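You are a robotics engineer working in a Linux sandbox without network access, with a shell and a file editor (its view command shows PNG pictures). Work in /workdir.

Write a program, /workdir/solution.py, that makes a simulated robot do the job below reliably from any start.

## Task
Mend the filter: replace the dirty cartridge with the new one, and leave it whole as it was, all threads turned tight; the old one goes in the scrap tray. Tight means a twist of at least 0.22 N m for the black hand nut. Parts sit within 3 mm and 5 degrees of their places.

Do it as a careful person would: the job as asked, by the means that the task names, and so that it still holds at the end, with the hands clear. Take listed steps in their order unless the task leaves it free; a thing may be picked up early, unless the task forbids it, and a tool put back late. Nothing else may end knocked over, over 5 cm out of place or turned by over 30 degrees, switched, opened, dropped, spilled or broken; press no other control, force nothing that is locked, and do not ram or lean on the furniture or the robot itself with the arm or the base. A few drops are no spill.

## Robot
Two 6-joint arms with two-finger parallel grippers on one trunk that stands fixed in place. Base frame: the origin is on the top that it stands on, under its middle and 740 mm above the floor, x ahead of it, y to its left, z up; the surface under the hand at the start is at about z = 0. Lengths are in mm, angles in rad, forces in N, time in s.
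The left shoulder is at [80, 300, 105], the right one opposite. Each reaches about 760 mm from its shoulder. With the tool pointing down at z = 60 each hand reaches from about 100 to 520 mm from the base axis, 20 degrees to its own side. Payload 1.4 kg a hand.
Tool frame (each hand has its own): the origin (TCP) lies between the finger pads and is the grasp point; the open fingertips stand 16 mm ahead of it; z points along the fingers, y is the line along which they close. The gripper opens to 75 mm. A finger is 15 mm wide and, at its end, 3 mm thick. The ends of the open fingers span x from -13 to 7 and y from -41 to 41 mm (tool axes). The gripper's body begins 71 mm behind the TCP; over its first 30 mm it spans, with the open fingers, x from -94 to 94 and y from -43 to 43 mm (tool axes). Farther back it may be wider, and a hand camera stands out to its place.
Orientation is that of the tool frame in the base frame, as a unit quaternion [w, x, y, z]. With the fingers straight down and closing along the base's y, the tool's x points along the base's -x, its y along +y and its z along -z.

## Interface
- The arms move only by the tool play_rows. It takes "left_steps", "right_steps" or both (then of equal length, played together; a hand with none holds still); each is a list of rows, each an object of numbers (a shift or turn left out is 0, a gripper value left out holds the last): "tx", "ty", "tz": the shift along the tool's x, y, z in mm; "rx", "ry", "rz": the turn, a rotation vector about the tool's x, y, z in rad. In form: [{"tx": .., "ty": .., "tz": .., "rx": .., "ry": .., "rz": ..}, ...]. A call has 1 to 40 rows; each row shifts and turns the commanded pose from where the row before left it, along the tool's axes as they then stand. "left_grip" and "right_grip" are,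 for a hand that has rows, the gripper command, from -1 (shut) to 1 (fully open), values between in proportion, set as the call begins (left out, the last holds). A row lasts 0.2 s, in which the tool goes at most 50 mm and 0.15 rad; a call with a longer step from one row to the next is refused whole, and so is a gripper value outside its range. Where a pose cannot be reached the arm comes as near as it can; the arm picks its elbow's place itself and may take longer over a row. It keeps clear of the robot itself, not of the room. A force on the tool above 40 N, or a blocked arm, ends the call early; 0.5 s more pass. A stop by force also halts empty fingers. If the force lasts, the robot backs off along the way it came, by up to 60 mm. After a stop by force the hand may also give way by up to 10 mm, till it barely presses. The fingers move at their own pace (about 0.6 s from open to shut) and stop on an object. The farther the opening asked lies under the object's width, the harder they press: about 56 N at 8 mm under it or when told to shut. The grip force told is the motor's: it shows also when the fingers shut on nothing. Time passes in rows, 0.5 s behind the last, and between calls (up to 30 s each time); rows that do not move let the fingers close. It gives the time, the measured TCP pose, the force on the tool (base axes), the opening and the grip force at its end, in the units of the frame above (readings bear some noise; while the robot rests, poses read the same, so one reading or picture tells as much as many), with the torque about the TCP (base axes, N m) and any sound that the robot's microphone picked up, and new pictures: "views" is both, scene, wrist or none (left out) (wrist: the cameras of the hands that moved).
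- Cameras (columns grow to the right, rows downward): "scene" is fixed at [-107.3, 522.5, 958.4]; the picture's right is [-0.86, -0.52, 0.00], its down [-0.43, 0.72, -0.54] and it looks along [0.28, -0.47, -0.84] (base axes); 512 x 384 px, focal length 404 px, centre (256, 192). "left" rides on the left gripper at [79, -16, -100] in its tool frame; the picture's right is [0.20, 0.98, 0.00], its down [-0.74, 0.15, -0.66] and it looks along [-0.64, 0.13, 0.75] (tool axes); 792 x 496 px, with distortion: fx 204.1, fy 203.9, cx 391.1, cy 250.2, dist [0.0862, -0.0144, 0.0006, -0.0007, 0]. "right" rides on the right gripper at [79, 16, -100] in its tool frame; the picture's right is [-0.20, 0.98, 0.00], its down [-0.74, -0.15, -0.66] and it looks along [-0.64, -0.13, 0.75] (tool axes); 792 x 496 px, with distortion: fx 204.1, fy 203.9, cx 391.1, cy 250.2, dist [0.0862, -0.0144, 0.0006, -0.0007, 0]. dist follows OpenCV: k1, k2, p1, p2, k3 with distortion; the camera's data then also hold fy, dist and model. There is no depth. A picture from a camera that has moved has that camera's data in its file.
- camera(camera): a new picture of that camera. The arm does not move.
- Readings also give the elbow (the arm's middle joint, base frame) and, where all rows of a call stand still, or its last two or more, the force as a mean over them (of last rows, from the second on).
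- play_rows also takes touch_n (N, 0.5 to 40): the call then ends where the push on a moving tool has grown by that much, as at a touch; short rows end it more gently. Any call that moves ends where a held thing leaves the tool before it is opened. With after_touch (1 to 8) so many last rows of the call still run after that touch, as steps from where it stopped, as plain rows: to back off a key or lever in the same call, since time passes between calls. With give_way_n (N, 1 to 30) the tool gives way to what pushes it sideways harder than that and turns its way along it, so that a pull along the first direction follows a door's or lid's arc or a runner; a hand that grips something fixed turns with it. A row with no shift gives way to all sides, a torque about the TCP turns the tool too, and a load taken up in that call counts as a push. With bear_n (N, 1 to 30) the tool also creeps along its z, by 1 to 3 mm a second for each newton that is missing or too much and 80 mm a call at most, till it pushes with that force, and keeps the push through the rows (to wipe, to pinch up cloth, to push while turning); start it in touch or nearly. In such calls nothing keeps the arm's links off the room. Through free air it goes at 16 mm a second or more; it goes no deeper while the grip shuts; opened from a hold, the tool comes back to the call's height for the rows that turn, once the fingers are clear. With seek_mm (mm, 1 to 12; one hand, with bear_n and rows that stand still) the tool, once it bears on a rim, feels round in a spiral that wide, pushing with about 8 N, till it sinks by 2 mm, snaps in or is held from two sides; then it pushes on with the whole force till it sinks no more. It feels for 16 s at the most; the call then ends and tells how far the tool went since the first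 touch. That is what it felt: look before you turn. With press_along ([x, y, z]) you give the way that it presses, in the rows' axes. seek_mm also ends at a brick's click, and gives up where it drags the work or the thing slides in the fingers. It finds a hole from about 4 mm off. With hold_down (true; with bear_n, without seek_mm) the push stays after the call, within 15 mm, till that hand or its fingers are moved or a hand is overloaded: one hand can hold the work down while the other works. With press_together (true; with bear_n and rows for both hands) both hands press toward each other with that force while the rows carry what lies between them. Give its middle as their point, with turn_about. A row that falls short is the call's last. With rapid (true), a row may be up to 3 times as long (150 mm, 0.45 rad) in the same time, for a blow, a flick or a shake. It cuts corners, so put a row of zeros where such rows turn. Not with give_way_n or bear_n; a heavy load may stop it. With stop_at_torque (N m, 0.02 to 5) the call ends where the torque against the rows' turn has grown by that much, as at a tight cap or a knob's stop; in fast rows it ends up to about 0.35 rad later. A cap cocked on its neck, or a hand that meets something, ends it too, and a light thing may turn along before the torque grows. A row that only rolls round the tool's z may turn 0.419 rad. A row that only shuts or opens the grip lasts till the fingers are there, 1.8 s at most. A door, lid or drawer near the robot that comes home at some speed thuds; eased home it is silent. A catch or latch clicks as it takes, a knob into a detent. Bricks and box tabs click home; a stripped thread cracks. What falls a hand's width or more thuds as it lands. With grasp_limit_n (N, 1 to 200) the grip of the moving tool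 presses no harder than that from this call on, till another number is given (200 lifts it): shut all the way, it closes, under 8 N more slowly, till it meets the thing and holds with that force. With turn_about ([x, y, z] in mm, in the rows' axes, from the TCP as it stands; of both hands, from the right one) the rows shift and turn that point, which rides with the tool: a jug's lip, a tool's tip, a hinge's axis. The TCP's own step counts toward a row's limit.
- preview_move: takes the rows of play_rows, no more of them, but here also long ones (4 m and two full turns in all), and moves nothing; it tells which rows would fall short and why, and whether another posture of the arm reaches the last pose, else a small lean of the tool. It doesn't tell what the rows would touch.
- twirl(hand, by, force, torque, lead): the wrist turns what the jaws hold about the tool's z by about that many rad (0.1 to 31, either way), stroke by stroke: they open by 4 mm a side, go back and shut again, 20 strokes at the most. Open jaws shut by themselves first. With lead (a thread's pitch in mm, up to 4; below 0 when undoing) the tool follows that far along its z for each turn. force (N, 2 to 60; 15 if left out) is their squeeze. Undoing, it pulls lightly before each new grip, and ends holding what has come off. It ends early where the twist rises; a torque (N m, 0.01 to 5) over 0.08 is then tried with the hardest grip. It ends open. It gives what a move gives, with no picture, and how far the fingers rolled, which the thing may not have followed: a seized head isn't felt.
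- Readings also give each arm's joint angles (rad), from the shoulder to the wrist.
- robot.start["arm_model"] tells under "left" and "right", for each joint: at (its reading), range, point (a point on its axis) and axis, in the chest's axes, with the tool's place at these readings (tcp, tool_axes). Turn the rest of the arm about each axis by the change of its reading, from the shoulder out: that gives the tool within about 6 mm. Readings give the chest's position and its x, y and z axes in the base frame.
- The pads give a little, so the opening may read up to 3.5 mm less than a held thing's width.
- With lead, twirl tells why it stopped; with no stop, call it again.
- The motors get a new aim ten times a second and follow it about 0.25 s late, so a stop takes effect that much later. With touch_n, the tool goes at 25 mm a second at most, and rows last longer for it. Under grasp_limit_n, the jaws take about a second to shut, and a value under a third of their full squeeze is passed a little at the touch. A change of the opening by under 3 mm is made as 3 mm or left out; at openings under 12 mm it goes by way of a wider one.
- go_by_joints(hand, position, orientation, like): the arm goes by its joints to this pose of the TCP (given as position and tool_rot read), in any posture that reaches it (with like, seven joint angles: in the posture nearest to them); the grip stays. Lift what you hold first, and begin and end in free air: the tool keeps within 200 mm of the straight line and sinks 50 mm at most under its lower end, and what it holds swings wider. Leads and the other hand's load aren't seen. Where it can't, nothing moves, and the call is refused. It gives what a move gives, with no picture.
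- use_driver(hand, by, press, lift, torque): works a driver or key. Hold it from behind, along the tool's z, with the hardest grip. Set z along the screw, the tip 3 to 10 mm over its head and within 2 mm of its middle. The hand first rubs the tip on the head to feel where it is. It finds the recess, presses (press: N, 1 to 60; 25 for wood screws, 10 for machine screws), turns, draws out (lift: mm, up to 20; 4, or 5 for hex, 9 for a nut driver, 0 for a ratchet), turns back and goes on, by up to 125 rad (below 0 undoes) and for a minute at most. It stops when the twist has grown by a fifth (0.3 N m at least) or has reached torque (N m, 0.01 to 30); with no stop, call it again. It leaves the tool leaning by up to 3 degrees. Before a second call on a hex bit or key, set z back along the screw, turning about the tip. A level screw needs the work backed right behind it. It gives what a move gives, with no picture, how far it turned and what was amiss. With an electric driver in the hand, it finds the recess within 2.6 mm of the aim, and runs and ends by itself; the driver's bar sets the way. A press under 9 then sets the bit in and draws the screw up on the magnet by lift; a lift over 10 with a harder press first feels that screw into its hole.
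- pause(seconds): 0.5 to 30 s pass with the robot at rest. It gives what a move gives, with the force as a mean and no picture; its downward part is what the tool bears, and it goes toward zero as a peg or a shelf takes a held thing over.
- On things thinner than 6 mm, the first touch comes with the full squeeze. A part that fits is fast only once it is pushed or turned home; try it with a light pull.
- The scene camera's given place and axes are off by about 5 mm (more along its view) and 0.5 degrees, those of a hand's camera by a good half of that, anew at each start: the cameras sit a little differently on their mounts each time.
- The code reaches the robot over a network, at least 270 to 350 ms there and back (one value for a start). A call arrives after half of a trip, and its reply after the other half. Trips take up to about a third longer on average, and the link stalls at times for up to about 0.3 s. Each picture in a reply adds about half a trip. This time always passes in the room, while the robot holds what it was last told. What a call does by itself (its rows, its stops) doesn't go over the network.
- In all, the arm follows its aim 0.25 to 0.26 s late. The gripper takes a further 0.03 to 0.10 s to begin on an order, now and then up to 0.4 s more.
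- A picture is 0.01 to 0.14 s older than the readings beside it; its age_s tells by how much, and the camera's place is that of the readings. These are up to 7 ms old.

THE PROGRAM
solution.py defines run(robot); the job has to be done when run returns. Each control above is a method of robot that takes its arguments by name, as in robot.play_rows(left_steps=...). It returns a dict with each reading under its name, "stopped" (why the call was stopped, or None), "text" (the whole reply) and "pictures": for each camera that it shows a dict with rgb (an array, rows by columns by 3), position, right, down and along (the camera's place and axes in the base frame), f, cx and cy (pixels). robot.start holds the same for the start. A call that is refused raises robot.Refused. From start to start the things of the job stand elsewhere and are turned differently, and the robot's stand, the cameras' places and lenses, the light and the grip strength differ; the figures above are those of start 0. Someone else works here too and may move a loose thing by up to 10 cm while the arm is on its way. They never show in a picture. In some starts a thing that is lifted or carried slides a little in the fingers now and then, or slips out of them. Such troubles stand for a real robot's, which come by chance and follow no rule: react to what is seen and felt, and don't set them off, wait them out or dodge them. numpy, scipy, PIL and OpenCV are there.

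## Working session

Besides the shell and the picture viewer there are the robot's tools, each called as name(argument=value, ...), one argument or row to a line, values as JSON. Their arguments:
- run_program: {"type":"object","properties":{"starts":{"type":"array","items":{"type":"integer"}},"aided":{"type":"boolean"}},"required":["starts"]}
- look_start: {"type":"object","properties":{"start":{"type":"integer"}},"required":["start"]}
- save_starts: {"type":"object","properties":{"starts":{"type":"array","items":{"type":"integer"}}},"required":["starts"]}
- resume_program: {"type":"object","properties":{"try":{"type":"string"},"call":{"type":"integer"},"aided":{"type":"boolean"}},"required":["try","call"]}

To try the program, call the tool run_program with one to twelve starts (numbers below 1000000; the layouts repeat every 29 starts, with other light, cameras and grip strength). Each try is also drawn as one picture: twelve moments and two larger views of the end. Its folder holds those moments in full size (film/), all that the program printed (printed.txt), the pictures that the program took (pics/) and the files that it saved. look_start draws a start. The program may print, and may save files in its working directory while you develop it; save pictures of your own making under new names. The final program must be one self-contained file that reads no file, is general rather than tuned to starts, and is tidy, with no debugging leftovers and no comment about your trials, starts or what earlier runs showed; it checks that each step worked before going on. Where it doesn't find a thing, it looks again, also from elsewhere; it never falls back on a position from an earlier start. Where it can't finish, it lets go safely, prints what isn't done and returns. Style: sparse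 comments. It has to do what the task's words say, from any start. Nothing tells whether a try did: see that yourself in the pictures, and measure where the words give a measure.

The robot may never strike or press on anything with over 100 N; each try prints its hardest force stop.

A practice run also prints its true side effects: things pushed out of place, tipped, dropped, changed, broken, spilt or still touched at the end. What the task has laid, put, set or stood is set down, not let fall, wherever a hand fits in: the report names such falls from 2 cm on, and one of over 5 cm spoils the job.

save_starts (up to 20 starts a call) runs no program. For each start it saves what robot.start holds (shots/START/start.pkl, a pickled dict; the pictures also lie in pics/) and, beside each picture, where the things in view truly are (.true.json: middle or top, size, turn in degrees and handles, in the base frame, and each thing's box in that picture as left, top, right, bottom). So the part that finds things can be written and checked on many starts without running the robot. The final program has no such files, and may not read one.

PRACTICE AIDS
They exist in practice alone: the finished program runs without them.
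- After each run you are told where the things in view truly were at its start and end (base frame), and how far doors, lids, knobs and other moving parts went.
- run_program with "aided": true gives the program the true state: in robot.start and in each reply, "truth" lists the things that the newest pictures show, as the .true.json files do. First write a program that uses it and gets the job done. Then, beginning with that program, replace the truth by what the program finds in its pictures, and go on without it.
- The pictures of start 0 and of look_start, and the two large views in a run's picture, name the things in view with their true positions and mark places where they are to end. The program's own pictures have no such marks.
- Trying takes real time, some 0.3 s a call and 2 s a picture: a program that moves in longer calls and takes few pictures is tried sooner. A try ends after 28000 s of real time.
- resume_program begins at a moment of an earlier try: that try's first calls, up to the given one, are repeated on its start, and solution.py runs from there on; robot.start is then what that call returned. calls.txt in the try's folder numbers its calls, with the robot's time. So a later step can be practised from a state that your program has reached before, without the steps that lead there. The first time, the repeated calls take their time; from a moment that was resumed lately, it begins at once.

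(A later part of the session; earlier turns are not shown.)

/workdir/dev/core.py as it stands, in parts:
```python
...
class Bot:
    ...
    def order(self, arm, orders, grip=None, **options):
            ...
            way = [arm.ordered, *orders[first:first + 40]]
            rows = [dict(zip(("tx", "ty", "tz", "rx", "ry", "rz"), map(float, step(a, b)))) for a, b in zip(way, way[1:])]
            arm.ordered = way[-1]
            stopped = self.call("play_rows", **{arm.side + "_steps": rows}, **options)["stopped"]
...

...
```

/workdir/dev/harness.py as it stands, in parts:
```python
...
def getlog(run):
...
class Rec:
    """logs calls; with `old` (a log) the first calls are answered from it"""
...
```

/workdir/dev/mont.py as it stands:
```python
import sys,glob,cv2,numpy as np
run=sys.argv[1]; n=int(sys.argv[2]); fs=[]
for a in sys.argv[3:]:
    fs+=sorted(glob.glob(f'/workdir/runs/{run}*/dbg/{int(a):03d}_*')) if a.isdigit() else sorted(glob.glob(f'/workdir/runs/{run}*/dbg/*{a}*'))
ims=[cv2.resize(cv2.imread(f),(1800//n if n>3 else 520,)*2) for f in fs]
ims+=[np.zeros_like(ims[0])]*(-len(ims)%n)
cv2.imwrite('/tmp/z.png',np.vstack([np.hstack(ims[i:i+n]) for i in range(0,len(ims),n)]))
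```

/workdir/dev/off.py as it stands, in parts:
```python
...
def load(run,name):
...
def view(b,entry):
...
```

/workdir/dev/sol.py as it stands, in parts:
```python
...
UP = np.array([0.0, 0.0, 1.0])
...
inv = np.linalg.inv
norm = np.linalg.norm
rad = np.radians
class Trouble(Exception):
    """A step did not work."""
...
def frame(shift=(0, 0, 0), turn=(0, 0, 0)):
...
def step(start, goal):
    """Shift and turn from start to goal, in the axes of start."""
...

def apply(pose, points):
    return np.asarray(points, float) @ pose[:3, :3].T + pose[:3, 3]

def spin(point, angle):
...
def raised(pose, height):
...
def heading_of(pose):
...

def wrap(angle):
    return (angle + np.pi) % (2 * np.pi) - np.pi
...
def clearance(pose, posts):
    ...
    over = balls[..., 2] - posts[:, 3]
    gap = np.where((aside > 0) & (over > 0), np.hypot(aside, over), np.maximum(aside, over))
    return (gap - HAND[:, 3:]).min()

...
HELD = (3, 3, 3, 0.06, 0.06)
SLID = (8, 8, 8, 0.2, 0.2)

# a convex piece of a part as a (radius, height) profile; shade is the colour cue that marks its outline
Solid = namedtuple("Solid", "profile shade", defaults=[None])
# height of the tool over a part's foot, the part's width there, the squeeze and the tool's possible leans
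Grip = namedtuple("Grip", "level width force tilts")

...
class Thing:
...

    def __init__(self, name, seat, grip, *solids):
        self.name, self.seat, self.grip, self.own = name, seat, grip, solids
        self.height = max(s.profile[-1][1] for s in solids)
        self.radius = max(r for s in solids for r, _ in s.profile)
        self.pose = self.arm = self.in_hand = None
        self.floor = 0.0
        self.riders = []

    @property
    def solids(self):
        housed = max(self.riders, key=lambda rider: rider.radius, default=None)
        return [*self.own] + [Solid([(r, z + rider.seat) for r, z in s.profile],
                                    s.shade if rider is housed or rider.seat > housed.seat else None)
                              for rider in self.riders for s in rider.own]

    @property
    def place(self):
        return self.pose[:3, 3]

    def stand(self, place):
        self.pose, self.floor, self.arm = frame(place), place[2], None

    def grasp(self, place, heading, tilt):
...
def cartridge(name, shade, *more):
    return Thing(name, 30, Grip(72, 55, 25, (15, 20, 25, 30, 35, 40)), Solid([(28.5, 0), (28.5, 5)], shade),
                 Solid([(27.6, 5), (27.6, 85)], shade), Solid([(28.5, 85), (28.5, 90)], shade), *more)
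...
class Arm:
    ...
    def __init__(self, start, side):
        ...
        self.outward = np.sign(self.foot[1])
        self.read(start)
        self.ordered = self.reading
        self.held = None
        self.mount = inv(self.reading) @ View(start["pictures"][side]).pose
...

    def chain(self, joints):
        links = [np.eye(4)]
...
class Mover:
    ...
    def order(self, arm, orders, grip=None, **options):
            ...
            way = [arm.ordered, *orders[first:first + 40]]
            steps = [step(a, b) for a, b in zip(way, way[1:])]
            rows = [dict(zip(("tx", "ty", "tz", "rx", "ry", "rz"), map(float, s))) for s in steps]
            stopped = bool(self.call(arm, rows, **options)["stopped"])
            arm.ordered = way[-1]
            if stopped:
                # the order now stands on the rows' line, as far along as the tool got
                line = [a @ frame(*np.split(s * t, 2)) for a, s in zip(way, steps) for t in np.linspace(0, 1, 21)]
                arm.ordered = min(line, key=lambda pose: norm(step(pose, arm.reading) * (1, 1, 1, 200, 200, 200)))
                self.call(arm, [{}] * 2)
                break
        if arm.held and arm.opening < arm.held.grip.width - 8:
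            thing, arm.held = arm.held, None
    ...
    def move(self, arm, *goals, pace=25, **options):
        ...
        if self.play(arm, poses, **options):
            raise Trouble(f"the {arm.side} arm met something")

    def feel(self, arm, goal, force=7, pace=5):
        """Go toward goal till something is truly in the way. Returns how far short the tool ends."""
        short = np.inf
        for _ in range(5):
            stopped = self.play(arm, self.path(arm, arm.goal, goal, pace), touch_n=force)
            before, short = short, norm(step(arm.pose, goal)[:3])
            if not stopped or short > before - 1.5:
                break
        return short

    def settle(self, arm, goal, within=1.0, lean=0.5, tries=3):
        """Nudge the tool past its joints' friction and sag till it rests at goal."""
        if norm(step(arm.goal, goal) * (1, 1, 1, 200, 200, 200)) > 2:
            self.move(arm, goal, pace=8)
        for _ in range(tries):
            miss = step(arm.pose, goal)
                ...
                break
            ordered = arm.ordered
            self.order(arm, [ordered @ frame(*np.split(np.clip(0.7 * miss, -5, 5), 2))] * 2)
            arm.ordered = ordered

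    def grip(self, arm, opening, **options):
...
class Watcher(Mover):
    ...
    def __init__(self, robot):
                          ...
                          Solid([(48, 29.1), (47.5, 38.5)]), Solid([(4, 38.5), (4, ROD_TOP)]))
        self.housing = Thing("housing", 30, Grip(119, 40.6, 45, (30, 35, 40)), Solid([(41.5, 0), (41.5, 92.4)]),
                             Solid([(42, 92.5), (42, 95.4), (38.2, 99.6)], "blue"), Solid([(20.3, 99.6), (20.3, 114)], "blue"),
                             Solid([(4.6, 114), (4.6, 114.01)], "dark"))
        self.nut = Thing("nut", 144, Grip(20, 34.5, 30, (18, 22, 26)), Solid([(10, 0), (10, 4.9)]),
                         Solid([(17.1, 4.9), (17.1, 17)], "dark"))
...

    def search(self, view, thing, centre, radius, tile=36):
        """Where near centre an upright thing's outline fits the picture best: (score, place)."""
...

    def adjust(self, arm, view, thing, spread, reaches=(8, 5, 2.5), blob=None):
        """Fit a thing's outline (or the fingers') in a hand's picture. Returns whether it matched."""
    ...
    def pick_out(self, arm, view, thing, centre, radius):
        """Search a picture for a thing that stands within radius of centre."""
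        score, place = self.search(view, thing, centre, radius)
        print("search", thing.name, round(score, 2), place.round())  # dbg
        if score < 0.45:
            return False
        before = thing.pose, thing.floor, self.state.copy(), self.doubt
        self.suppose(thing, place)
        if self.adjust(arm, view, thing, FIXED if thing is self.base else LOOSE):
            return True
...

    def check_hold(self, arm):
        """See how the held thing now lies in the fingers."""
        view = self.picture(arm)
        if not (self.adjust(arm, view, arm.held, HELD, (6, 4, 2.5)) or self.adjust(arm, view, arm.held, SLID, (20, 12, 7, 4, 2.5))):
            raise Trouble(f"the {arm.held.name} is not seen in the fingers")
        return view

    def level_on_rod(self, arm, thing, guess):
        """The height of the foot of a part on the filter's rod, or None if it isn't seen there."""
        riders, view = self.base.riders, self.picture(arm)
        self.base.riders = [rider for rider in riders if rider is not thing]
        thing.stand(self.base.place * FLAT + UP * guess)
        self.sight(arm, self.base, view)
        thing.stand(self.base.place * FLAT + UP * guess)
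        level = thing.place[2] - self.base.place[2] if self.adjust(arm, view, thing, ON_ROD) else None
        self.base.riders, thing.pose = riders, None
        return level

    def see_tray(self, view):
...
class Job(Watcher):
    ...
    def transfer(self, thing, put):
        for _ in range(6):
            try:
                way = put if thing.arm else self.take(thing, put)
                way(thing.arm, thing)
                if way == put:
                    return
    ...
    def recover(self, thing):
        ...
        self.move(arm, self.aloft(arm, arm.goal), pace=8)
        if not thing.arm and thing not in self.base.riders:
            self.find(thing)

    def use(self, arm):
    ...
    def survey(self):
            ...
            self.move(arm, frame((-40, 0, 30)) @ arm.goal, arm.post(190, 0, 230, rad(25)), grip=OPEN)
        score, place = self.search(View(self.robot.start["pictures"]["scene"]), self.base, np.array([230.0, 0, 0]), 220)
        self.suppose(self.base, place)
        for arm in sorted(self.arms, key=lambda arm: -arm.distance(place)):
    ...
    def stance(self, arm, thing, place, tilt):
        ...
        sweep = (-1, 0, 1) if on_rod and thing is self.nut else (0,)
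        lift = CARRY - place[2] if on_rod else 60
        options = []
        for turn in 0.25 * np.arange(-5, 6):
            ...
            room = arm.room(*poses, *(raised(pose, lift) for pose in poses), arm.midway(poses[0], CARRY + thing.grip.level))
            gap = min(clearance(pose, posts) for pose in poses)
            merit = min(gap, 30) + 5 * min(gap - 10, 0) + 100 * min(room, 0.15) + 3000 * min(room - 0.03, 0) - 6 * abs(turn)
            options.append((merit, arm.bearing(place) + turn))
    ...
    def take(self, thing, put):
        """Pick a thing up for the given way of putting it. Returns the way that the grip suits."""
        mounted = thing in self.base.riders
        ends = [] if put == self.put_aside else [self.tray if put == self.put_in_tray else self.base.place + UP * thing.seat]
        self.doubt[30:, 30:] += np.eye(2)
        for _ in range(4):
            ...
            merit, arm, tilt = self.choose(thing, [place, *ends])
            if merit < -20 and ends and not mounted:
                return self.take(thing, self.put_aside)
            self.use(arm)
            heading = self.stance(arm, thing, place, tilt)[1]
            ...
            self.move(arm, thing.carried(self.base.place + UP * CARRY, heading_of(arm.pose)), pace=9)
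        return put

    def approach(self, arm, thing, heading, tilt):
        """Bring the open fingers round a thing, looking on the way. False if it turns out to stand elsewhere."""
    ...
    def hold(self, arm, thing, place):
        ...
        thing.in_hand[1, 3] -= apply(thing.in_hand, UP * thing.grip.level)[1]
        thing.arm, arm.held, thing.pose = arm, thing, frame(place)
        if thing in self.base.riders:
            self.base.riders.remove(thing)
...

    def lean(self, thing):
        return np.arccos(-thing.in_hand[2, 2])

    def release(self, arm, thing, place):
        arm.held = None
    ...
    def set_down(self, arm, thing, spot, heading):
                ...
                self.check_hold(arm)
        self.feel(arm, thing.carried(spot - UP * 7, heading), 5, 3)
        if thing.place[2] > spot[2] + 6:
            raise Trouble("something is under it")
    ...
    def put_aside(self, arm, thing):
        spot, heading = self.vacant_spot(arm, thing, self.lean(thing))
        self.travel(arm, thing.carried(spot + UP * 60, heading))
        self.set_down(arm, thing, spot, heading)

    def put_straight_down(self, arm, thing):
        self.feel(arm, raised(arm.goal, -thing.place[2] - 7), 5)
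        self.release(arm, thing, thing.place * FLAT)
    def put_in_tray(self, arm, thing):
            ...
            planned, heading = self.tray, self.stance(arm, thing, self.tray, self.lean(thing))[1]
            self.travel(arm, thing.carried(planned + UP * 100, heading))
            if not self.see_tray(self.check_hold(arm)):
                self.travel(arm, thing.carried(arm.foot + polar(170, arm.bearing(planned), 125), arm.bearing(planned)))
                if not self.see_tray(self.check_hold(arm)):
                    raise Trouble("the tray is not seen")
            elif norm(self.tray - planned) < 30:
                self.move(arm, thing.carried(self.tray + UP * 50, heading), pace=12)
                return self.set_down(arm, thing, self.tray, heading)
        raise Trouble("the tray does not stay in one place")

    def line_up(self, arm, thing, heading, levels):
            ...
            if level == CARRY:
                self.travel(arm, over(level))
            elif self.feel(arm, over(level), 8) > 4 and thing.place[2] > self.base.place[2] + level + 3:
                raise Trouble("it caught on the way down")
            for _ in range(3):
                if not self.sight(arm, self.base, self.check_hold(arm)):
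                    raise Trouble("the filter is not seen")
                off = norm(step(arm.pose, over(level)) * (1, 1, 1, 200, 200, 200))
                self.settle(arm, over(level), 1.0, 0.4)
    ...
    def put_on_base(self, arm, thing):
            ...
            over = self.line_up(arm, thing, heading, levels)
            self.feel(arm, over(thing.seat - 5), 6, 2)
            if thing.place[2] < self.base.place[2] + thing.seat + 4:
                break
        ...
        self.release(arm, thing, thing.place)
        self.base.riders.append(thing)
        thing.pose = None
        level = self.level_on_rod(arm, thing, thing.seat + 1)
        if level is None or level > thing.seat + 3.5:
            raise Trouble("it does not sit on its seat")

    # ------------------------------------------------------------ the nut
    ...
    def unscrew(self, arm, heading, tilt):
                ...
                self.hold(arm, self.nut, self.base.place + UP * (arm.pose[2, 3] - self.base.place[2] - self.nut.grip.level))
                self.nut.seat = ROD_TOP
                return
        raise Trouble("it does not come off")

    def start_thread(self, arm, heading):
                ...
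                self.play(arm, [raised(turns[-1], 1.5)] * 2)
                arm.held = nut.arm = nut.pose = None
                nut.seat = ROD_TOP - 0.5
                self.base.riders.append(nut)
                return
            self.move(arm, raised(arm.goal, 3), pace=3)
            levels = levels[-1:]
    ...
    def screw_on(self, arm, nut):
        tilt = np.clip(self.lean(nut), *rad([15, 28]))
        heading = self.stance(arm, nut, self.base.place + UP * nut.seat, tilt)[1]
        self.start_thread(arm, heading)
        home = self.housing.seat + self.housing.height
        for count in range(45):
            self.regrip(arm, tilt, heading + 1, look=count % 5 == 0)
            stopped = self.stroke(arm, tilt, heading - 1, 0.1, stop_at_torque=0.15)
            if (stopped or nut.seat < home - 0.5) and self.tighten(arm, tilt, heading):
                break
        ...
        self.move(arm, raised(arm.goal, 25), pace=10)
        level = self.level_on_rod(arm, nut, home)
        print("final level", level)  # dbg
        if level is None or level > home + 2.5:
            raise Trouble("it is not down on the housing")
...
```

View /tmp/z.png

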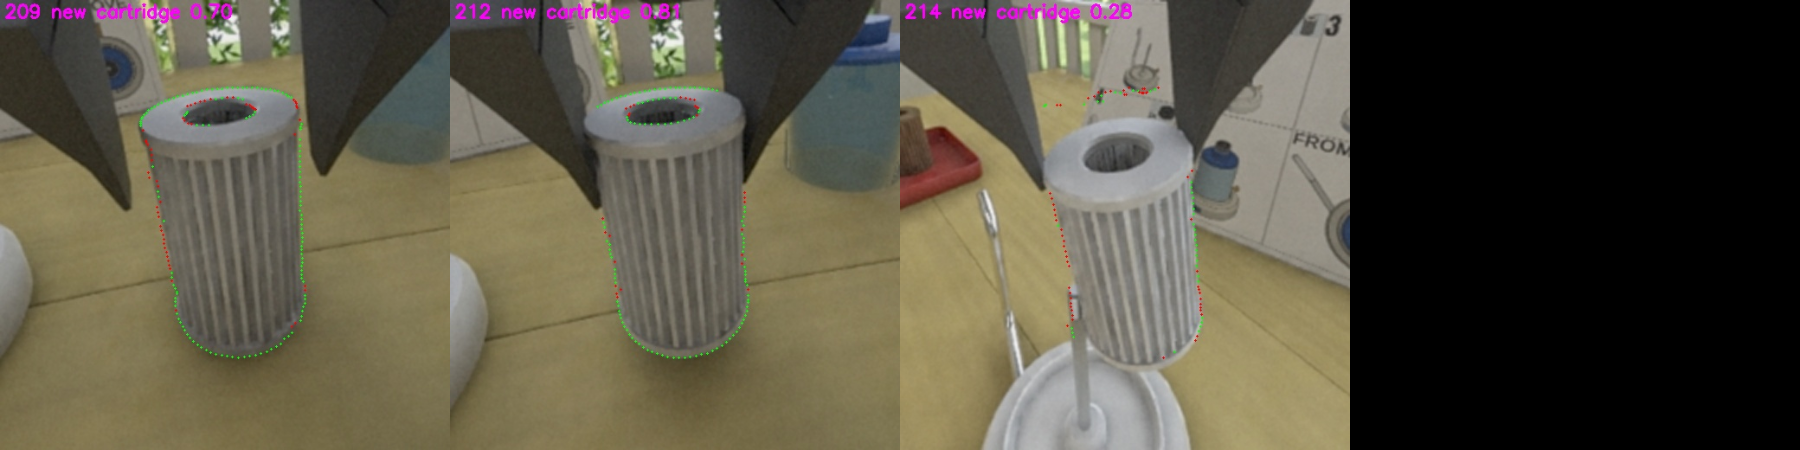

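```bash
cd /workdir/dev && cp sol.py sol_015.py && python - <<'E'
import re
s=open('sol.py').read()
def rep(a,b,n=1):
    global s
    assert s.count(a)==n,(a,s.count(a))
    s=s.replace(a,b)
rep('''            if stopped:
                # the order now stands on the rows' line, as far along as the tool got
                line = [a @ frame(*np.split(s * t, 2)) for a, s in zip(way, steps) for t in np.linspace(0, 1, 21)]
                arm.ordered = min(line, key=lambda pose: norm(step(pose, arm.reading) * (1, 1, 1, 200, 200, 200)))
                self.call(arm, [{}] * 2)
                break
''','''            if stopped:
                self.call(arm, [{}] * 2)
                arm.anchor()
                break
''')
rep('''            steps = [step(a, b) for a, b in zip(way, way[1:])]
            rows = [dict(zip(("tx", "ty", "tz", "rx", "ry", "rz"), map(float, s))) for s in steps]
''','''            rows = [dict(zip(("tx", "ty", "tz", "rx", "ry", "rz"), map(float, step(a, b)))) for a, b in zip(way, way[1:])]
''')
rep('''        self.read(start)
        self.ordered = self.reading
''','''        self.read(start)
        self.anchor()
''')
rep('''    def chain(self, joints):''','''    def anchor(self):
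        """Rows are relative, so count the next ones from where the free hand has come to rest."""
        self.ordered = self.reading

    def chain(self, joints):''')
rep('''            raise Trouble(f"the {arm.side} arm met something")
''','''            raise Trouble(f"the {arm.side} arm met something")
        arm.anchor()
''')
rep('''        """Go toward goal till something is truly in the way. Returns how far short the tool ends."""
        short = np.inf
        for _ in range(5):
            stopped = self.play(arm, self.path(arm, arm.goal, goal, pace), touch_n=force)
            before, short = short, norm(step(arm.pose, goal)[:3])
            if not stopped or short > before - 1.5:
                break
        return short
''','''        """Go toward goal till something is truly in the way. Returns how far short of goal that is."""
        short = np.inf
        for _ in range(5):
            if not self.play(arm, self.path(arm, arm.goal, goal, pace), touch_n=force):
                arm.anchor()
                return 0
            before, short = short, norm(step(arm.pose, goal)[:3])
            if short > before - 1.5:
                break
        return short
''')
rep('''        if norm(step(arm.goal, goal) * (1, 1, 1, 200, 200, 200)) > 2:
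            self.move(arm, goal, pace=8)
''','''        arm.anchor()
        if gap(arm.pose, goal) > 5:
            self.move(arm, goal, pace=8)
''')
rep('''            ordered = arm.ordered
            self.order(arm, [ordered @ frame(*np.split(np.clip(0.7 * miss, -5, 5), 2))] * 2)
            arm.ordered = ordered
''','''            self.order(arm, [arm.ordered @ frame(*np.split(np.clip(0.8 * miss, -5, 5), 2))] * 2)
            arm.anchor()
''')
rep('''def apply(pose, points):''','''def gap(one, other):
    """How far two poses are apart, a degree counting as 3.5 mm."""
    return norm(step(one, other) * (1, 1, 1, 200, 200, 200))


def apply(pose, points):''')
rep('''    gap = np.where((aside > 0) & (over > 0), np.hypot(aside, over), np.maximum(aside, over))
    return (gap - HAND[:, 3:]).min()''','''    apart = np.where((aside > 0) & (over > 0), np.hypot(aside, over), np.maximum(aside, over))
    return (apart - HAND[:, 3:]).min()''')
rep('''            gap = min(clearance(pose, posts) for pose in poses)
            merit = min(gap, 30) + 5 * min(gap - 10, 0) +''','''            clear = min(clearance(pose, posts) for pose in poses)
            merit = min(clear, 30) + 5 * min(clear - 10, 0) +''')
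rep('''off = norm(step(arm.pose, over(level)) * (1, 1, 1, 200, 200, 200))''','''off = gap(arm.pose, over(level))''')
# search
a=s.index('    def search(self'); b=s.index('    def adjust(self')
s=s[:a]+'''    def search(self, view, thing, poses, shifts):
        """Which of the poses, moved by one of the shifts, fits the thing's outline to the picture best: (score, pose)."""
        blurred = {shade: cv2.GaussianBlur(image, (0, 0), 1.2) for shade, image in view.shades.items()}
        best = (0.0, poses[0])
        for pose in poses:
            votes = []
            for shade, points, outward, along in self.contours(view, thing, pose, 5 if view.focal[0] < 300 else 2.5):
                normal = view.across(points, outward, along, inv(pose) @ view.pose)[1]
                pixels = view.project(apply(pose, points) + shifts[:, None])
                fall = view.sample(blurred[shade], pixels - 2 * normal) - view.sample(blurred[shade], pixels + 2 * normal)
                votes.append(np.tanh(fall / 0.2) * view.shows(pixels))
            if votes:
                scores = np.hstack(votes).sum(1) / (sum(v.shape[1] for v in votes) + 8)
                best = max(best, (scores.max(), frame(shifts[scores.argmax()]) @ pose), key=lambda b: b[0])
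        return best

    def scan(self, view, thing, centre, radius):
        """Search for an upright thing within radius of centre."""
        tiles = lattice(radius + 18, radius + 18, 0, 36)
        poses = [frame(centre + tile) for tile in tiles[norm(tiles, axis=1) <= radius + 18]]
        return self.search(view, thing, poses, lattice(18, 18, 0, 3))

'''+s[b:]
rep('''def wrap(angle):''','''def lattice(x, y, z, spacing):
    """Points at even spacing within so far of the origin along each axis."""
    axes = [spacing * np.arange(-(n // spacing), n // spacing + 1) for n in (x, y, z)]
    return np.stack(np.meshgrid(*axes), -1).reshape(-1, 3).astype(float)


def wrap(angle):''')
rep('''        score, place = self.search(view, thing, centre, radius)
        print("search", thing.name, round(score, 2), place.round())  # dbg
''','''        score, pose = self.scan(view, thing, centre, radius)
        print("search", thing.name, round(score, 2), pose[:3, 3].round())  # dbg
''')
rep('''        self.suppose(thing, place)
        if self.adjust''','''        self.suppose(thing, pose[:3, 3])
        if self.adjust''')
rep('''        score, place = self.search(View(self.robot.start["pictures"]["scene"]), self.base, np.array([230.0, 0, 0]), 220)
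''','''        place = self.scan(View(self.robot.start["pictures"]["scene"]), self.base, np.array([230.0, 0, 0]), 220)[1][:3, 3]
''')
rep('''        view = self.picture(arm)
        if not (self.adjust(arm, view, arm.held, HELD, (6, 4, 2.5)) or self.adjust(arm, view, arm.held, SLID, (20, 12, 7, 4, 2.5))):
            raise Trouble(f"the {arm.held.name} is not seen in the fingers")
        return view
''','''        view = self.picture(arm)
        thing, hand = arm.held, arm.correct(view.hand)
        before = thing.in_hand
        drops = np.arange(0, thing.grip.slack, 8)
        poses = [hand @ frame(turn=(0, swing, 0)) @ before @ frame(-UP * drop)
                 for swing in rad(np.arange(-24, 25, 4)) for drop in drops]
        stays = self.search(view, thing, [hand @ before], lattice(1, 1, 1, 1))[0]
        score, pose = self.search(view, thing, poses, lattice(8, 0, 4, 2) @ hand[:3, :3].T)
        print("hold", round(stays, 2), round(score, 2), step(hand @ before, pose).round(2))  # dbg
        for guess in ([inv(hand) @ pose, before] if score > stays + 0.1 else [before, inv(hand) @ pose]):
            thing.in_hand = guess
            if self.adjust(arm, view, thing, HELD, (6, 4, 2.5)):
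                return view
        thing.in_hand = before
        raise Trouble(f"the {thing.name} is not seen in the fingers")
''')
rep('''SLID = (8, 8, 8, 0.2, 0.2)
''','')
rep('''# height of the tool over a part's foot, the part's width there, the squeeze and the tool's possible leans
Grip = namedtuple("Grip", "level width force tilts")''','''# height of the tool over a part's foot, how far it can slide down, its width there, the squeeze and the tool's leans
Grip = namedtuple("Grip", "level slack width force tilts")''')
rep('Grip(72, 55, 25,','Grip(72, 35, 55, 25,')
rep('Grip(119, 40.6, 45,','Grip(119, 12, 40.6, 45,')
rep('Grip(20, 34.5, 30,','Grip(20, 12, 34.5, 30,')
open('sol.py','w').write(s)
E
cat mock.py
```

```text
import sys,json,pickle,glob,time,io,contextlib
import sol
from sol import *
np.set_printoptions(precision=2,suppress=True,linewidth=170)
class R:
    Refused=KeyError
class M(sol.Job):
    def mark(s): pass
    def debug(s,*a): pass
    def setup(s,T):
        s.base.stand(np.array([900,0,0.])); s.T=T; s.rows=0; s.calls=0; s.pics=0; s.minroom=9; s.mingap=(99,); s.turned=0
    def call(s,arm,rows,**o):
        s.calls+=1; s.rows+=len(rows); P=arm.ordered
        for r in rows:
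            v=np.array([r.get(k,0) for k in ("tx","ty","tz","rx","ry","rz")],float)
            assert norm(v[:3])<=50 and norm(v[3:])<=.15,v
            P=P@frame(v[:3],v[3:]); arm.joints,room=arm.solve(P,arm.joints); s.minroom=min(s.minroom,arm.room(P))
            g=clearance(P,s.posts([t for t in s.things if t.pose is not None and norm((t.place-P[:3,3])[:2])<30]))
            s.mingap=min(s.mingap,(round(g),s.steps[0][2] if s.steps else 'end',tuple(P[:3,3].round())))
        arm.reading=P
        g=o.get(arm.side+'_grip')
        if g is not None: arm.opening=s.steps[0][0].grip.width if g==-1 else (g+1)*OPEN/2
        if arm.held: arm.held.pose=arm.pose@arm.held.in_hand
        arm.moment=np.array([0,0,.5 if arm.opening<40 else 0])
        return dict(stopped=None)
    def picture(s,arm):
        s.pics+=1
        class V:
            wood=None
            def plan(v,m):
                b=(GRID[...,0]>-60)&(GRID[...,1]>-600)
                l=s.T['leaflet']; a=rad(l['yaw']); d=GRID[...,:2]-l['centre'][:2]
                b&=~((abs(d@[np.cos(a),np.sin(a)])<210)&(d@[-np.sin(a),np.cos(a)]>-97))
                b&=(abs(GRID[...,:2]-s.T['scrap tray']['centre'][:2])>(70,85)).any(-1)
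                return b
        return V()
    def adjust(s,*a): return True
    def lock_on(s,*a):
        s.base.stand(np.array([*s.T['black hand nut']['centre'][:2],0.])); s.spout[int(s.T['water filter base']['yaw']+146)%360]=1; return True
    def search(s,*a): return 1,np.array([*s.T['black hand nut']['centre'][:2],0.])
    def pick_out(s,arm,view,thing,*a):
        thing.stand(np.array([*s.T['cartridge']['centre'][:2],0.])); return True
    def sight(s,*a): return True
    def see_tray(s,v): s.tray=np.array([*s.T['scrap tray']['centre'][:2],4.]); return True
    def level_on_rod(s,arm,t,g): s.pics+=1; return g
    def comes_away(s,arm): return s.nut.seat>152
    def start_thread(s,arm,h):
        try: sol.Job.start_thread(s,arm,h)
        except Trouble as e:
            if 'catch' not in str(e): raise
        n=s.nut; arm.held=n.arm=n.pose=None; n.seat=151.5; s.base.riders.append(n)
for k in map(int,sys.argv[1:]):
    st=pickle.load(open(f'/workdir/shots/{k}/start.pkl','rb'))
    T={t['name']:t for t in json.load(open(glob.glob(f'/workdir/shots/{k}/pics/*scene*.true.json')[0]))['things']}
    if 'scrap tray' not in T: continue
    r=R(); r.start=st; m=M(r); m.setup(T); t0=time.time()
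    f=io.StringIO()
    with contextlib.redirect_stdout(f):
        try: m.mend(); m.withdraw()
        except Trouble as e: print('GAVE UP',e)
    print('##',k,'calls',m.calls,'rows',m.rows,'pics',m.pics,'room %.2f'%m.minroom,'gap',m.mingap[0],m.mingap[1],np.array(m.mingap[2]),'%.0fs'%(time.time()-t0))
    for l in f.getvalue().split('\n'):
        if l.startswith(('take','Set','GAVE','spot')): print('   ',l)
```

```bash
cd /workdir/dev && python - <<'E'
s=open('sol.py').read()
def rep(a,b,n=1):
    global s
    assert s.count(a)==n,(a,s.count(a))
    s=s.replace(a,b)
a=s.index('    def check_hold(self'); b=s.index('    def level_on_rod(self')
s=s[:a]+'''    def check_hold(self, arm, view=None):
        """See how the held thing now lies in the fingers. If it can't be made out, reckon with the worst."""
        view = view or self.picture(arm)
        thing, hand = arm.held, arm.correct(view.hand)
        poses = [hand @ frame(turn=(0, swing, 0)) @ thing.taken @ frame(-UP * drop)
                 for swing in rad(np.arange(-24, 25, 4)) for drop in range(0, thing.grip.slack, 8)]
        stays = self.search(view, thing, [hand @ thing.in_hand], lattice(1, 1, 1, 1))[0]
        score, pose = self.search(view, thing, poses, lattice(8, 0, 4, 2) @ hand[:3, :3].T)
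        print("hold", round(stays, 2), round(score, 2), step(hand @ thing.in_hand, pose).round(2))  # dbg
        guesses = [thing.in_hand, inv(hand) @ pose]
        for thing.in_hand in guesses[::-1] if score > stays + 0.1 else guesses:
            if self.adjust(arm, view, thing, HELD, (6, 4, 2.5)):
                return True
        thing.in_hand = thing.taken @ frame(-UP * thing.grip.slack)
        thing.pose = hand @ thing.in_hand
        return False

'''+s[b:]
rep('''    def __init__(self, name, seat, grip, *solids):
        self.name, self.seat, self.grip, self.own = name, seat, grip, solids
''','''    def __init__(self, name, home, grip, *solids):
        self.name, self.home, self.seat, self.grip, self.own = name, home, home, grip, solids
''')
rep('''        self.pose = self.arm = self.in_hand = None
''','''        self.pose = self.arm = self.taken = self.in_hand = None
        self.relayed = False
''')
rep('''    def stand(self, place):''','''    @property
    def slide(self):
        """How far it has slid down in the fingers."""
        return max(0, inv(self.in_hand)[2, 3] - self.grip.level)

    @property
    def lean(self):
        return np.arccos(-self.in_hand[2, 2])

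    @property
    def well_held(self):
        return not self.relayed and self.slide < self.grip.slack / 3

    def stand(self, place):''')
rep('''    def lean(self, thing):
        return np.arccos(-thing.in_hand[2, 2])

''','')
s=s.replace('self.lean(thing)','thing.lean').replace('self.lean(nut)','nut.lean')
rep('''        for _ in range(6):
            try:
                way = put if thing.arm else self.take(thing, put)
                way(thing.arm, thing)
''','''        for _ in range(8):
            try:
                if not thing.arm:
                    self.take(thing, put)
                way = put if thing.well_held else self.put_aside
                way(thing.arm, thing)
''')
rep('''        if not thing.arm and thing not in self.base.riders:
            self.find(thing)
''','''        if thing.arm or thing in self.base.riders:
            return
        if thing.pose is not None and self.near_rod(thing, thing.place):
            level = self.level_on_rod(arm, thing, ROD_TOP if thing is self.nut else thing.home + 2)
            if level is not None:
                return self.mount(thing, level)
        self.find(thing)

    def near_rod(self, thing, place):
        return norm((place - self.base.place)[:2]) < thing.radius + 20

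    def mount(self, thing, level):
        if thing.arm:
            thing.arm.held = None
        thing.seat, thing.arm, thing.pose = level, None, None
        self.base.riders.append(thing)
''')
rep('''        """Pick a thing up for the given way of putting it. Returns the way that the grip suits."""
''','''        """Pick a thing up with a grip that suits the way it is to be put, or else for handing it on."""
''')
rep('''self.base.place + UP * thing.seat]
        self.doubt''','''self.base.place + UP * thing.home]
        self.doubt''')
rep('''            if merit < -20 and ends and not mounted:
                return self.take(thing, self.put_aside)
''','''            thing.relayed = merit < -20 and not mounted
            if thing.relayed:
                merit, arm, tilt = self.choose(thing, [place])
''')
rep('''pace=9)
        return put
''','''pace=9)
''')
rep('''        thing.arm, arm.held, thing.pose = arm, thing, frame(place)
''','''        thing.arm, arm.held, thing.pose, thing.taken = arm, thing, frame(place), thing.in_hand
''')
rep('''    def release(self, arm, thing, place):''','''    def carry(self, arm, thing, place, heading):
        """Take a held thing to place. Past the rod's top it goes by feel, after a look at the hold."""
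        def beside(other, heading):
            swing = np.copysign(thing.radius + 30, arm.bearing(other) - arm.bearing(self.base.place))
            return spin(arm.foot, swing / arm.distance(self.base.place)) @ thing.carried(self.base.place + UP * CARRY, heading)

        leaving, arriving = self.near_rod(thing, thing.place), self.near_rod(thing, place)
        if arriving and not leaving:
            self.travel(arm, beside(thing.place, heading))
        if arriving or leaving:
            for _ in range(3):
                self.check_hold(arm)
                if arriving and not thing.well_held:
                    raise Trouble("it has slid in the fingers")
                if thing.place[2] > CARRY - 6:
                    break
                self.move(arm, self.aloft(arm, arm.goal), pace=9)
            goal = thing.carried(place, heading) if arriving else beside(place, heading_of(arm.pose))
            if self.feel(arm, arm.within_reach(goal, raised(goal, -30)), 8) > 3:
                raise Trouble("it met the rod")
        if not arriving:
            self.travel(arm, thing.carried(place, heading))

    def release(self, arm, thing, place):''')
rep('''        self.feel(arm, thing.carried(spot - UP * 7, heading), 5, 3)
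''','''        self.feel(arm, thing.carried(spot - UP * (7 + thing.slide), heading), 5, 3)
''')
rep('''        self.travel(arm, thing.carried(spot + UP * 60, heading))
''','''        self.carry(arm, thing, spot + UP * 60, heading)
''')
rep('''raised(arm.goal, -thing.place[2] - 7), 5)''','''raised(arm.goal, -thing.place[2] - 7 - thing.slide), 5)''')
rep('''            self.travel(arm, thing.carried(planned + UP * 100, heading))
            if not self.see_tray(self.check_hold(arm)):
                self.travel(arm, thing.carried(arm.foot + polar(170, arm.bearing(planned), 125), arm.bearing(planned)))
                if not self.see_tray(self.check_hold(arm)):
                    raise Trouble("the tray is not seen")
            elif norm(self.tray - planned) < 30:
                self.move(arm, thing.carried(self.tray + UP * 50, heading), pace=12)
                return self.set_down(arm, thing, self.tray, heading)
''','''            self.carry(arm, thing, planned + UP * 100, heading)
            view = self.picture(arm)
            self.check_hold(arm, view)
            if not self.see_tray(view):
                self.carry(arm, thing, arm.foot + polar(170, arm.bearing(planned), 125), arm.bearing(planned))
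                if not self.see_tray(self.picture(arm)):
                    raise Trouble("the tray is not seen")
            elif norm(self.tray - planned) < 30:
                self.move(arm, thing.carried(self.tray + UP * 50, heading), pace=12)
                return self.set_down(arm, thing, self.tray, heading)
''')
rep('''                self.travel(arm, over(level))
''','''                self.carry(arm, thing, self.base.place + UP * level, heading)
''')
rep('''                if not self.sight(arm, self.base, self.check_hold(arm)):
                    raise Trouble("the filter is not seen")
''','''                view = self.picture(arm)
                if not (self.check_hold(arm, view) and self.sight(arm, self.base, view)):
                    raise Trouble("it is not seen over the filter")
''')
rep('''        heading = self.stance(arm, thing, self.base.place + UP * thing.seat, thing.lean)[1]
''','''        heading = self.stance(arm, thing, self.base.place + UP * thing.home, thing.lean)[1]
''')
rep('''            self.feel(arm, over(thing.seat - 5), 6, 2)
            if thing.place[2] < self.base.place[2] + thing.seat + 4:''','''            self.feel(arm, over(thing.home - 5), 6, 2)
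            if thing.place[2] < self.base.place[2] + thing.home + 4:''')
rep('''        self.base.riders.append(thing)
        thing.pose = None
        level = self.level_on_rod(arm, thing, thing.seat + 1)
        if level is None or level > thing.seat + 3.5:
            raise Trouble("it does not sit on its seat")
''','''        self.mount(thing, thing.home)
        level = self.level_on_rod(arm, thing, thing.home + 1)
        if level is None or level > thing.home + 3.5:
            thing.seat = level or thing.home
            raise Trouble("it does not sit on its seat")
''')
rep('''        riders, view = self.base.riders, self.picture(arm)
''','''        riders, pose, view = self.base.riders, thing.pose, self.picture(arm)
''')
rep('''        self.base.riders, thing.pose = riders, None
''','''        self.base.riders, thing.pose = riders, pose
''')
rep('''                self.nut.seat = ROD_TOP
                return
''','''                return
''')
rep('''                arm.held = nut.arm = nut.pose = None
                nut.seat = ROD_TOP - 0.5
                self.base.riders.append(nut)
                return
''','''                return self.mount(nut, ROD_TOP - 0.5)
''')
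rep('''self.base.place + UP * nut.seat, tilt)[1]''','''self.base.place + UP * ROD_TOP, tilt)[1]''')
rep('''        home = self.housing.seat + self.housing.height
''','')
rep('nut.seat < home - 0.5','nut.seat < nut.home - 0.5')
rep('self.level_on_rod(arm, nut, home)','self.level_on_rod(arm, nut, nut.home)')
rep('level > home + 2.5','level > nut.home + 2.5')
rep('''        lift = CARRY - place[2] if on_rod else 60
''','''        lift = CARRY - place[2] + max(0, thing.grip.slack - 15) if on_rod else 60
''')
open('sol.py','w').write(s)
m=open('mock.py').read()
m=m.replace("def search(s,*a): return 1,np.array([*s.T['black hand nut']['centre'][:2],0.])","def scan(s,*a): return 1,frame([*s.T['black hand nut']['centre'][:2],0.])\n    def check_hold(s,*a): s.pics+=1; return True")
m=m.replace("n=s.nut; arm.held=n.arm=n.pose=None; n.seat=151.5; s.base.riders.append(n)","s.mount(s.nut,151.5)")
m=m.replace("        try: sol.Job.start_thread(s,arm,h)","        try: return sol.Job.start_thread(s,arm,h)")
open('mock.py','w').write(m)
E
(python mock.py $(seq 0 14) > /tmp/m1.txt 2>&1 & python mock.py $(seq 15 28) > /tmp/m2.txt 2>&1; wait); cat /tmp/m1.txt /tmp/m2.txt | grep -v "spot\|take nut\|take hous" | cut -c1-150
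```

```text
## 0 calls 304 rows 3249 pics 65 room 0.07 gap 25 take off the nut [ 235. -119.  188.] 11s
    take dirty cartridge left [197. -86.  30.] tilt 30.0 turn 0.0 merit 38 spout 62
    take new cartridge right [ 295. -248.    0.] tilt 30.0 turn 0.0 merit 40 spout 62
## 1 calls 303 rows 3199 pics 65 room 0.02 gap 25 take off the nut [ 243. -141.  188.] 11s
    take dirty cartridge left [ 208. -105.   30.] tilt 35.0 turn 0.0 merit 36 spout 23
    take new cartridge right [ 189. -374.    0.] tilt 30.0 turn -0.75 merit 35 spout 23
## 2 calls 304 rows 3256 pics 65 room 0.04 gap 22 take off the nut [133.   6. 210.] 11s
    take dirty cartridge left [152.  -1.  30.] tilt 30.0 turn 0.0 merit 40 spout 49
    take new cartridge right [ 193. -189.    0.] tilt 30.0 turn -0.5 merit 37 spout 49
## 3 calls 303 rows 3234 pics 65 room 0.03 gap 25 take off the nut [ 249. -141.  188.] 11s
    take dirty cartridge left [ 214. -105.   30.] tilt 35.0 turn 0.0 merit 36 spout 53
    take new cartridge right [ 294. -233.    0.] tilt 30.0 turn 0.0 merit 40 spout 53
## 4 calls 306 rows 3286 pics 65 room 0.03 gap 19 take off the nut [319. 191.  13.] 11s
    take dirty cartridge left [202.   8.  30.] tilt 35.0 turn 0.5 merit 36 spout 99
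    take new cartridge right [ 150. -221.    0.] tilt 25.0 turn -0.5 merit 28 spout 99
## 5 calls 304 rows 3248 pics 65 room 0.03 gap 27 put the dirty cartridge in the tray [251. 427.  69.] 11s
    take dirty cartridge left [173. -10.  30.] tilt 30.0 turn 0.25 merit 38 spout 73
    take new cartridge right [ 244. -187.    0.] tilt 30.0 turn -0.25 merit 38 spout 73
## 6 calls 304 rows 3203 pics 65 room 0.04 gap 25 take off the nut [230. -93. 188.] 11s
    take dirty cartridge left [190. -63.  30.] tilt 30.0 turn 0.25 merit 37 spout 86
    take new cartridge right [ 180. -222.    0.] tilt 25.0 turn -0.5 merit 34 spout 86
## 7 calls 304 rows 3228 pics 65 room 0.04 gap 25 take off the nut [ 280. -111.  188.] 11s
    take dirty cartridge left [255. -67.  30.] tilt 30.0 turn 0.0 merit 38 spout 54
    take new cartridge right [ 254. -387.    0.] tilt 30.0 turn -0.25 merit 38 spout 54
## 8 calls 306 rows 3258 pics 65 room 0.04 gap 25 take off the nut [257.  53. 188.] 12s
    take dirty cartridge left [239.   6.  30.] tilt 40.0 turn -0.75 merit 31 spout 128
    take new cartridge right [ 277. -336.    0.] tilt 30.0 turn -0.25 merit 38 spout 128
## 9 calls 305 rows 3250 pics 65 room 0.04 gap 25 take off the nut [265.  57. 188.] 11s
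    take dirty cartridge left [249.   8.  30.] tilt 35.0 turn -0.5 merit 36 spout 138
    take new cartridge right [ 172. -141.    0.] tilt 30.0 turn -0.5 merit 37 spout 138
## 10 calls 303 rows 3210 pics 65 room 0.07 gap 27 put the dirty cartridge in the tray [251. 327.  69.] 12s
    take dirty cartridge left [218. -29.  30.] tilt 30.0 turn 0.0 merit 37 spout 72
    take new cartridge right [ 193. -159.    0.] tilt 25.0 turn -0.25 merit 37 spout 72
## 11 calls 303 rows 3233 pics 65 room 0.04 gap 27 put the dirty cartridge in the tray [251. 327.  69.] 11s
    take dirty cartridge left [215. -19.  30.] tilt 30.0 turn 0.0 merit 37 spout 42
    take new cartridge right [ 213. -174.    0.] tilt 30.0 turn -0.5 merit 37 spout 42
## 12 calls 305 rows 3250 pics 65 room 0.04 gap 25 take off the nut [248. -92. 188.] 11s
    take dirty cartridge left [210. -61.  30.] tilt 30.0 turn 0.0 merit 38 spout 51
    take new cartridge right [ 302. -243.    0.] tilt 30.0 turn 0.0 merit 40 spout 51
## 13 calls 305 rows 3303 pics 65 room 0.05 gap 15 take off the nut [132.  38. 210.] 11s
    take dirty cartridge left [150.  46.  30.] tilt 30.0 turn 0.0 merit 37 spout 64
    take new cartridge right [ 220. -186.    0.] tilt 30.0 turn -0.5 merit 37 spout 64
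## 14 calls 303 rows 3224 pics 65 room 0.03 gap 25 take off the nut [ 285. -133.  188.] 11s
    take dirty cartridge left [253. -95.  30.] tilt 40.0 turn 0.5 merit 35 spout 101
    take new cartridge right [ 323. -245.    0.] tilt 30.0 turn 0.0 merit 40 spout 101
## 15 calls 305 rows 3292 pics 65 room 0.03 gap -3 take off the nut [111.  45. 210.] 12s
    take dirty cartridge left [129.  54.  30.] tilt 30.0 turn 0.0 merit 40 spout 50
    take new cartridge right [ 188. -136.    0.] tilt 30.0 turn -0.25 merit 38 spout 50
## 16 calls 307 rows 3310 pics 65 room 0.03 gap 24 take off the nut [273.  93. 188.] 12s
    take dirty cartridge left [255.  49.  30.] tilt 30.0 turn 0.0 merit 37 spout 50
    take new cartridge right [ 277. -355.    0.] tilt 30.0 turn 0.0 merit 40 spout 50
## 17 calls 303 rows 3222 pics 65 room 0.03 gap 27 put the dirty cartridge in the tray [251. 427.  69.] 11s
    take dirty cartridge left [198.  -7.  30.] tilt 30.0 turn 0.25 merit 38 spout 79
    take new cartridge right [ 158. -189.    0.] tilt 25.0 turn -0.5 merit 36 spout 79
## 18 calls 305 rows 3266 pics 65 room 0.05 gap 25 take off the nut [227.  51. 188.] 11s
    take dirty cartridge left [204.   7.  30.] tilt 35.0 turn 0.5 merit 36 spout 101
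    take new cartridge right [ 277. -203.    0.] tilt 30.0 turn 0.0 merit 40 spout 101
## 19 calls 308 rows 3353 pics 65 room 0.03 gap 24 take off the nut [220.  73. 188.] 12s
    take dirty cartridge left [183.  49.  30.] tilt 30.0 turn 0.0 merit 37 spout 46
    take new cartridge right [ 206. -434.    0.] tilt 30.0 turn -0.5 merit 37 spout 46
## 20 calls 308 rows 3363 pics 65 room 0.04 gap 22 take off the nut [131.  71. 210.] 12s
    take dirty cartridge left [149.  81.  30.] tilt 30.0 turn 0.0 merit 37 spout 60
    take new cartridge right [ 260. -244.    0.] tilt 30.0 turn -0.25 merit 38 spout 60
## 21 calls 307 rows 3359 pics 65 room 0.02 gap 24 take off the nut [209.  53. 188.] 11s
    take dirty cartridge left [170.  32.  30.] tilt 30.0 turn 0.0 merit 37 spout 16
    take new cartridge right [ 138. -184.    0.] tilt 25.0 turn -0.75 merit 34 spout 16
## 22 calls 305 rows 3281 pics 65 room 0.02 gap 24 take off the nut [195.  89. 188.] 12s
    take dirty cartridge left [157.  67.  30.] tilt 30.0 turn 0.0 merit 40 spout 55
    take new cartridge right [ 151. -158.    0.] tilt 30.0 turn -0.5 merit 37 spout 55
## 23 calls 307 rows 3330 pics 65 room 0.03 gap 25 take off the nut [246. -79. 188.] 12s
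    take dirty cartridge left [206. -49.  30.] tilt 35.0 turn 0.5 merit 34 spout 96
    take new cartridge right [ 232. -329.    0.] tilt 30.0 turn -0.5 merit 37 spout 96
## 24 calls 306 rows 3288 pics 65 room 0.04 gap 17 take off the nut [134. -24. 210.] 11s
    take dirty cartridge left [152. -32.  30.] tilt 30.0 turn 0.0 merit 37 spout 3
    take new cartridge right [ 293. -228.    0.] tilt 30.0 turn 0.0 merit 40 spout 3
## 25 calls 305 rows 3271 pics 65 room 0.05 gap 19 take off the nut [365. 270.  13.] 12s
    take dirty cartridge left [180.  72.  30.] tilt 30.0 turn 0.0 merit 37 spout 73
    take new cartridge right [ 231. -141.    0.] tilt 30.0 turn 0.0 merit 40 spout 73
## 26 calls 303 rows 3233 pics 65 room 0.02 gap 27 put the dirty cartridge in the tray [251. 427.  69.] 11s
    take dirty cartridge left [179.  -8.  30.] tilt 30.0 turn 0.0 merit 40 spout 62
    take new cartridge right [ 238. -153.    0.] tilt 30.0 turn 0.0 merit 40 spout 62
## 27 calls 305 rows 3249 pics 65 room 0.04 gap 24 take off the nut [234.  69. 188.] 11s
    take dirty cartridge left [198.  44.  30.] tilt 30.0 turn 0.0 merit 40 spout 19
    take new cartridge right [ 292. -128.    0.] tilt 30.0 turn 0.0 merit 40 spout 19
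## 28 calls 303 rows 3235 pics 65 room 0.04 gap 27 put the dirty cartridge in the tray [251. 377.  69.] 11s
    take dirty cartridge left [221. -17.  30.] tilt 30.0 turn 0.0 merit 38 spout 16
    take new cartridge right [ 239. -187.    0.] tilt 30.0 turn -0.25 merit 38 spout 16
```

```bash
cd /workdir/dev && cat > /tmp/dump.py <<'E'
import sys; sys.path.insert(0,'/workdir/dev')
import sol_015; sys.modules['sol']=sol_015
import wrap,pickle,io,contextlib,numpy as np
from harness import *
out={}
J=wrap.Job; J.out='/tmp/dbg'
old=J.check_hold
def ch(s,arm):
    out[s.robot.n+1]=dict(state=s.state.copy(),doubt=s.doubt.copy(),side=arm.side,name=arm.held.name,in_hand=arm.held.in_hand.copy(),poses={t.name:t.pose for t in s.things},riders=[(t.name,t.seat) for t in s.base.riders])
    return old(s,arm)
J.check_hold=ch
with contextlib.redirect_stdout(io.StringIO()):
    try: sol_015.run(Rec(None,getlog(sys.argv[1])))
    except End: pass
pickle.dump(out,open(f'/tmp/hold_{sys.argv[1]}.pkl','wb')); print(list(out))
E
(python /tmp/dump.py 015_start6 & python /tmp/dump.py 015_start1/ 2>/dev/null & wait) ; ls /tmp/hold_*
```

```text
[130, 136, 156, 161, 184, 189, 192, 212, 214, 217, 220, 223, 226, 229, 233]
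/tmp/hold_015_start6.pkl
```

```bash
cd /workdir/dev && cat > th.py <<'E'
import wrap,pickle,sys,time
from wrap import *
run=sys.argv[1]; L=getlog(run); D=pickle.load(open(f'/tmp/hold_{run}.pkl','rb')); wrap.Job.out='/workdir/runs/tmp/dbg'
for n,d in D.items():
    r=Rec(None,L); r.n=n-1; j=wrap.Job(r); j.state,j.doubt=d['state'],d['doubt']
    T={t.name:t for t in j.things}
    for k,a in enumerate(j.arms): a.errors=j.state[15*k:15*k+15]
    for t in j.things: t.pose=d['poses'][t.name]
    j.base.riders=[T[k] for k,_ in d['riders']]
    arm=[a for a in j.arms if a.side==d['side']][0]; t=T[d['name']]; t.arm=arm; arm.held=t; t.taken=t.in_hand=d['in_hand']
    t0=time.time(); print(j.check_hold(arm),'slide %.1f'%t.slide,'%.1fs'%(time.time()-t0))
E
python th.py 015_start6; cd ..; python dev/mont.py tmp 4 214 217 229 233
```

```text
Traceback (most recent call last):
  File "/workdir/dev/th.py", line 3, in <module>
    run=sys.argv[1]; L=getlog(run); D=pickle.load(open(f'/tmp/hold_{run}.pkl','rb')); wrap.Job.out='/workdir/runs/tmp/dbg'
                                                                                      ^^^^^^^^
AttributeError: 'function' object has no attribute 'Job'
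Traceback (most recent call last):
  File "/workdir/dev/mont.py", line 6, in <module>
    ims+=[np.zeros_like(ims[0])]*(-len(ims)%n)
                        ~~~^^^
IndexError: list index out of range
```

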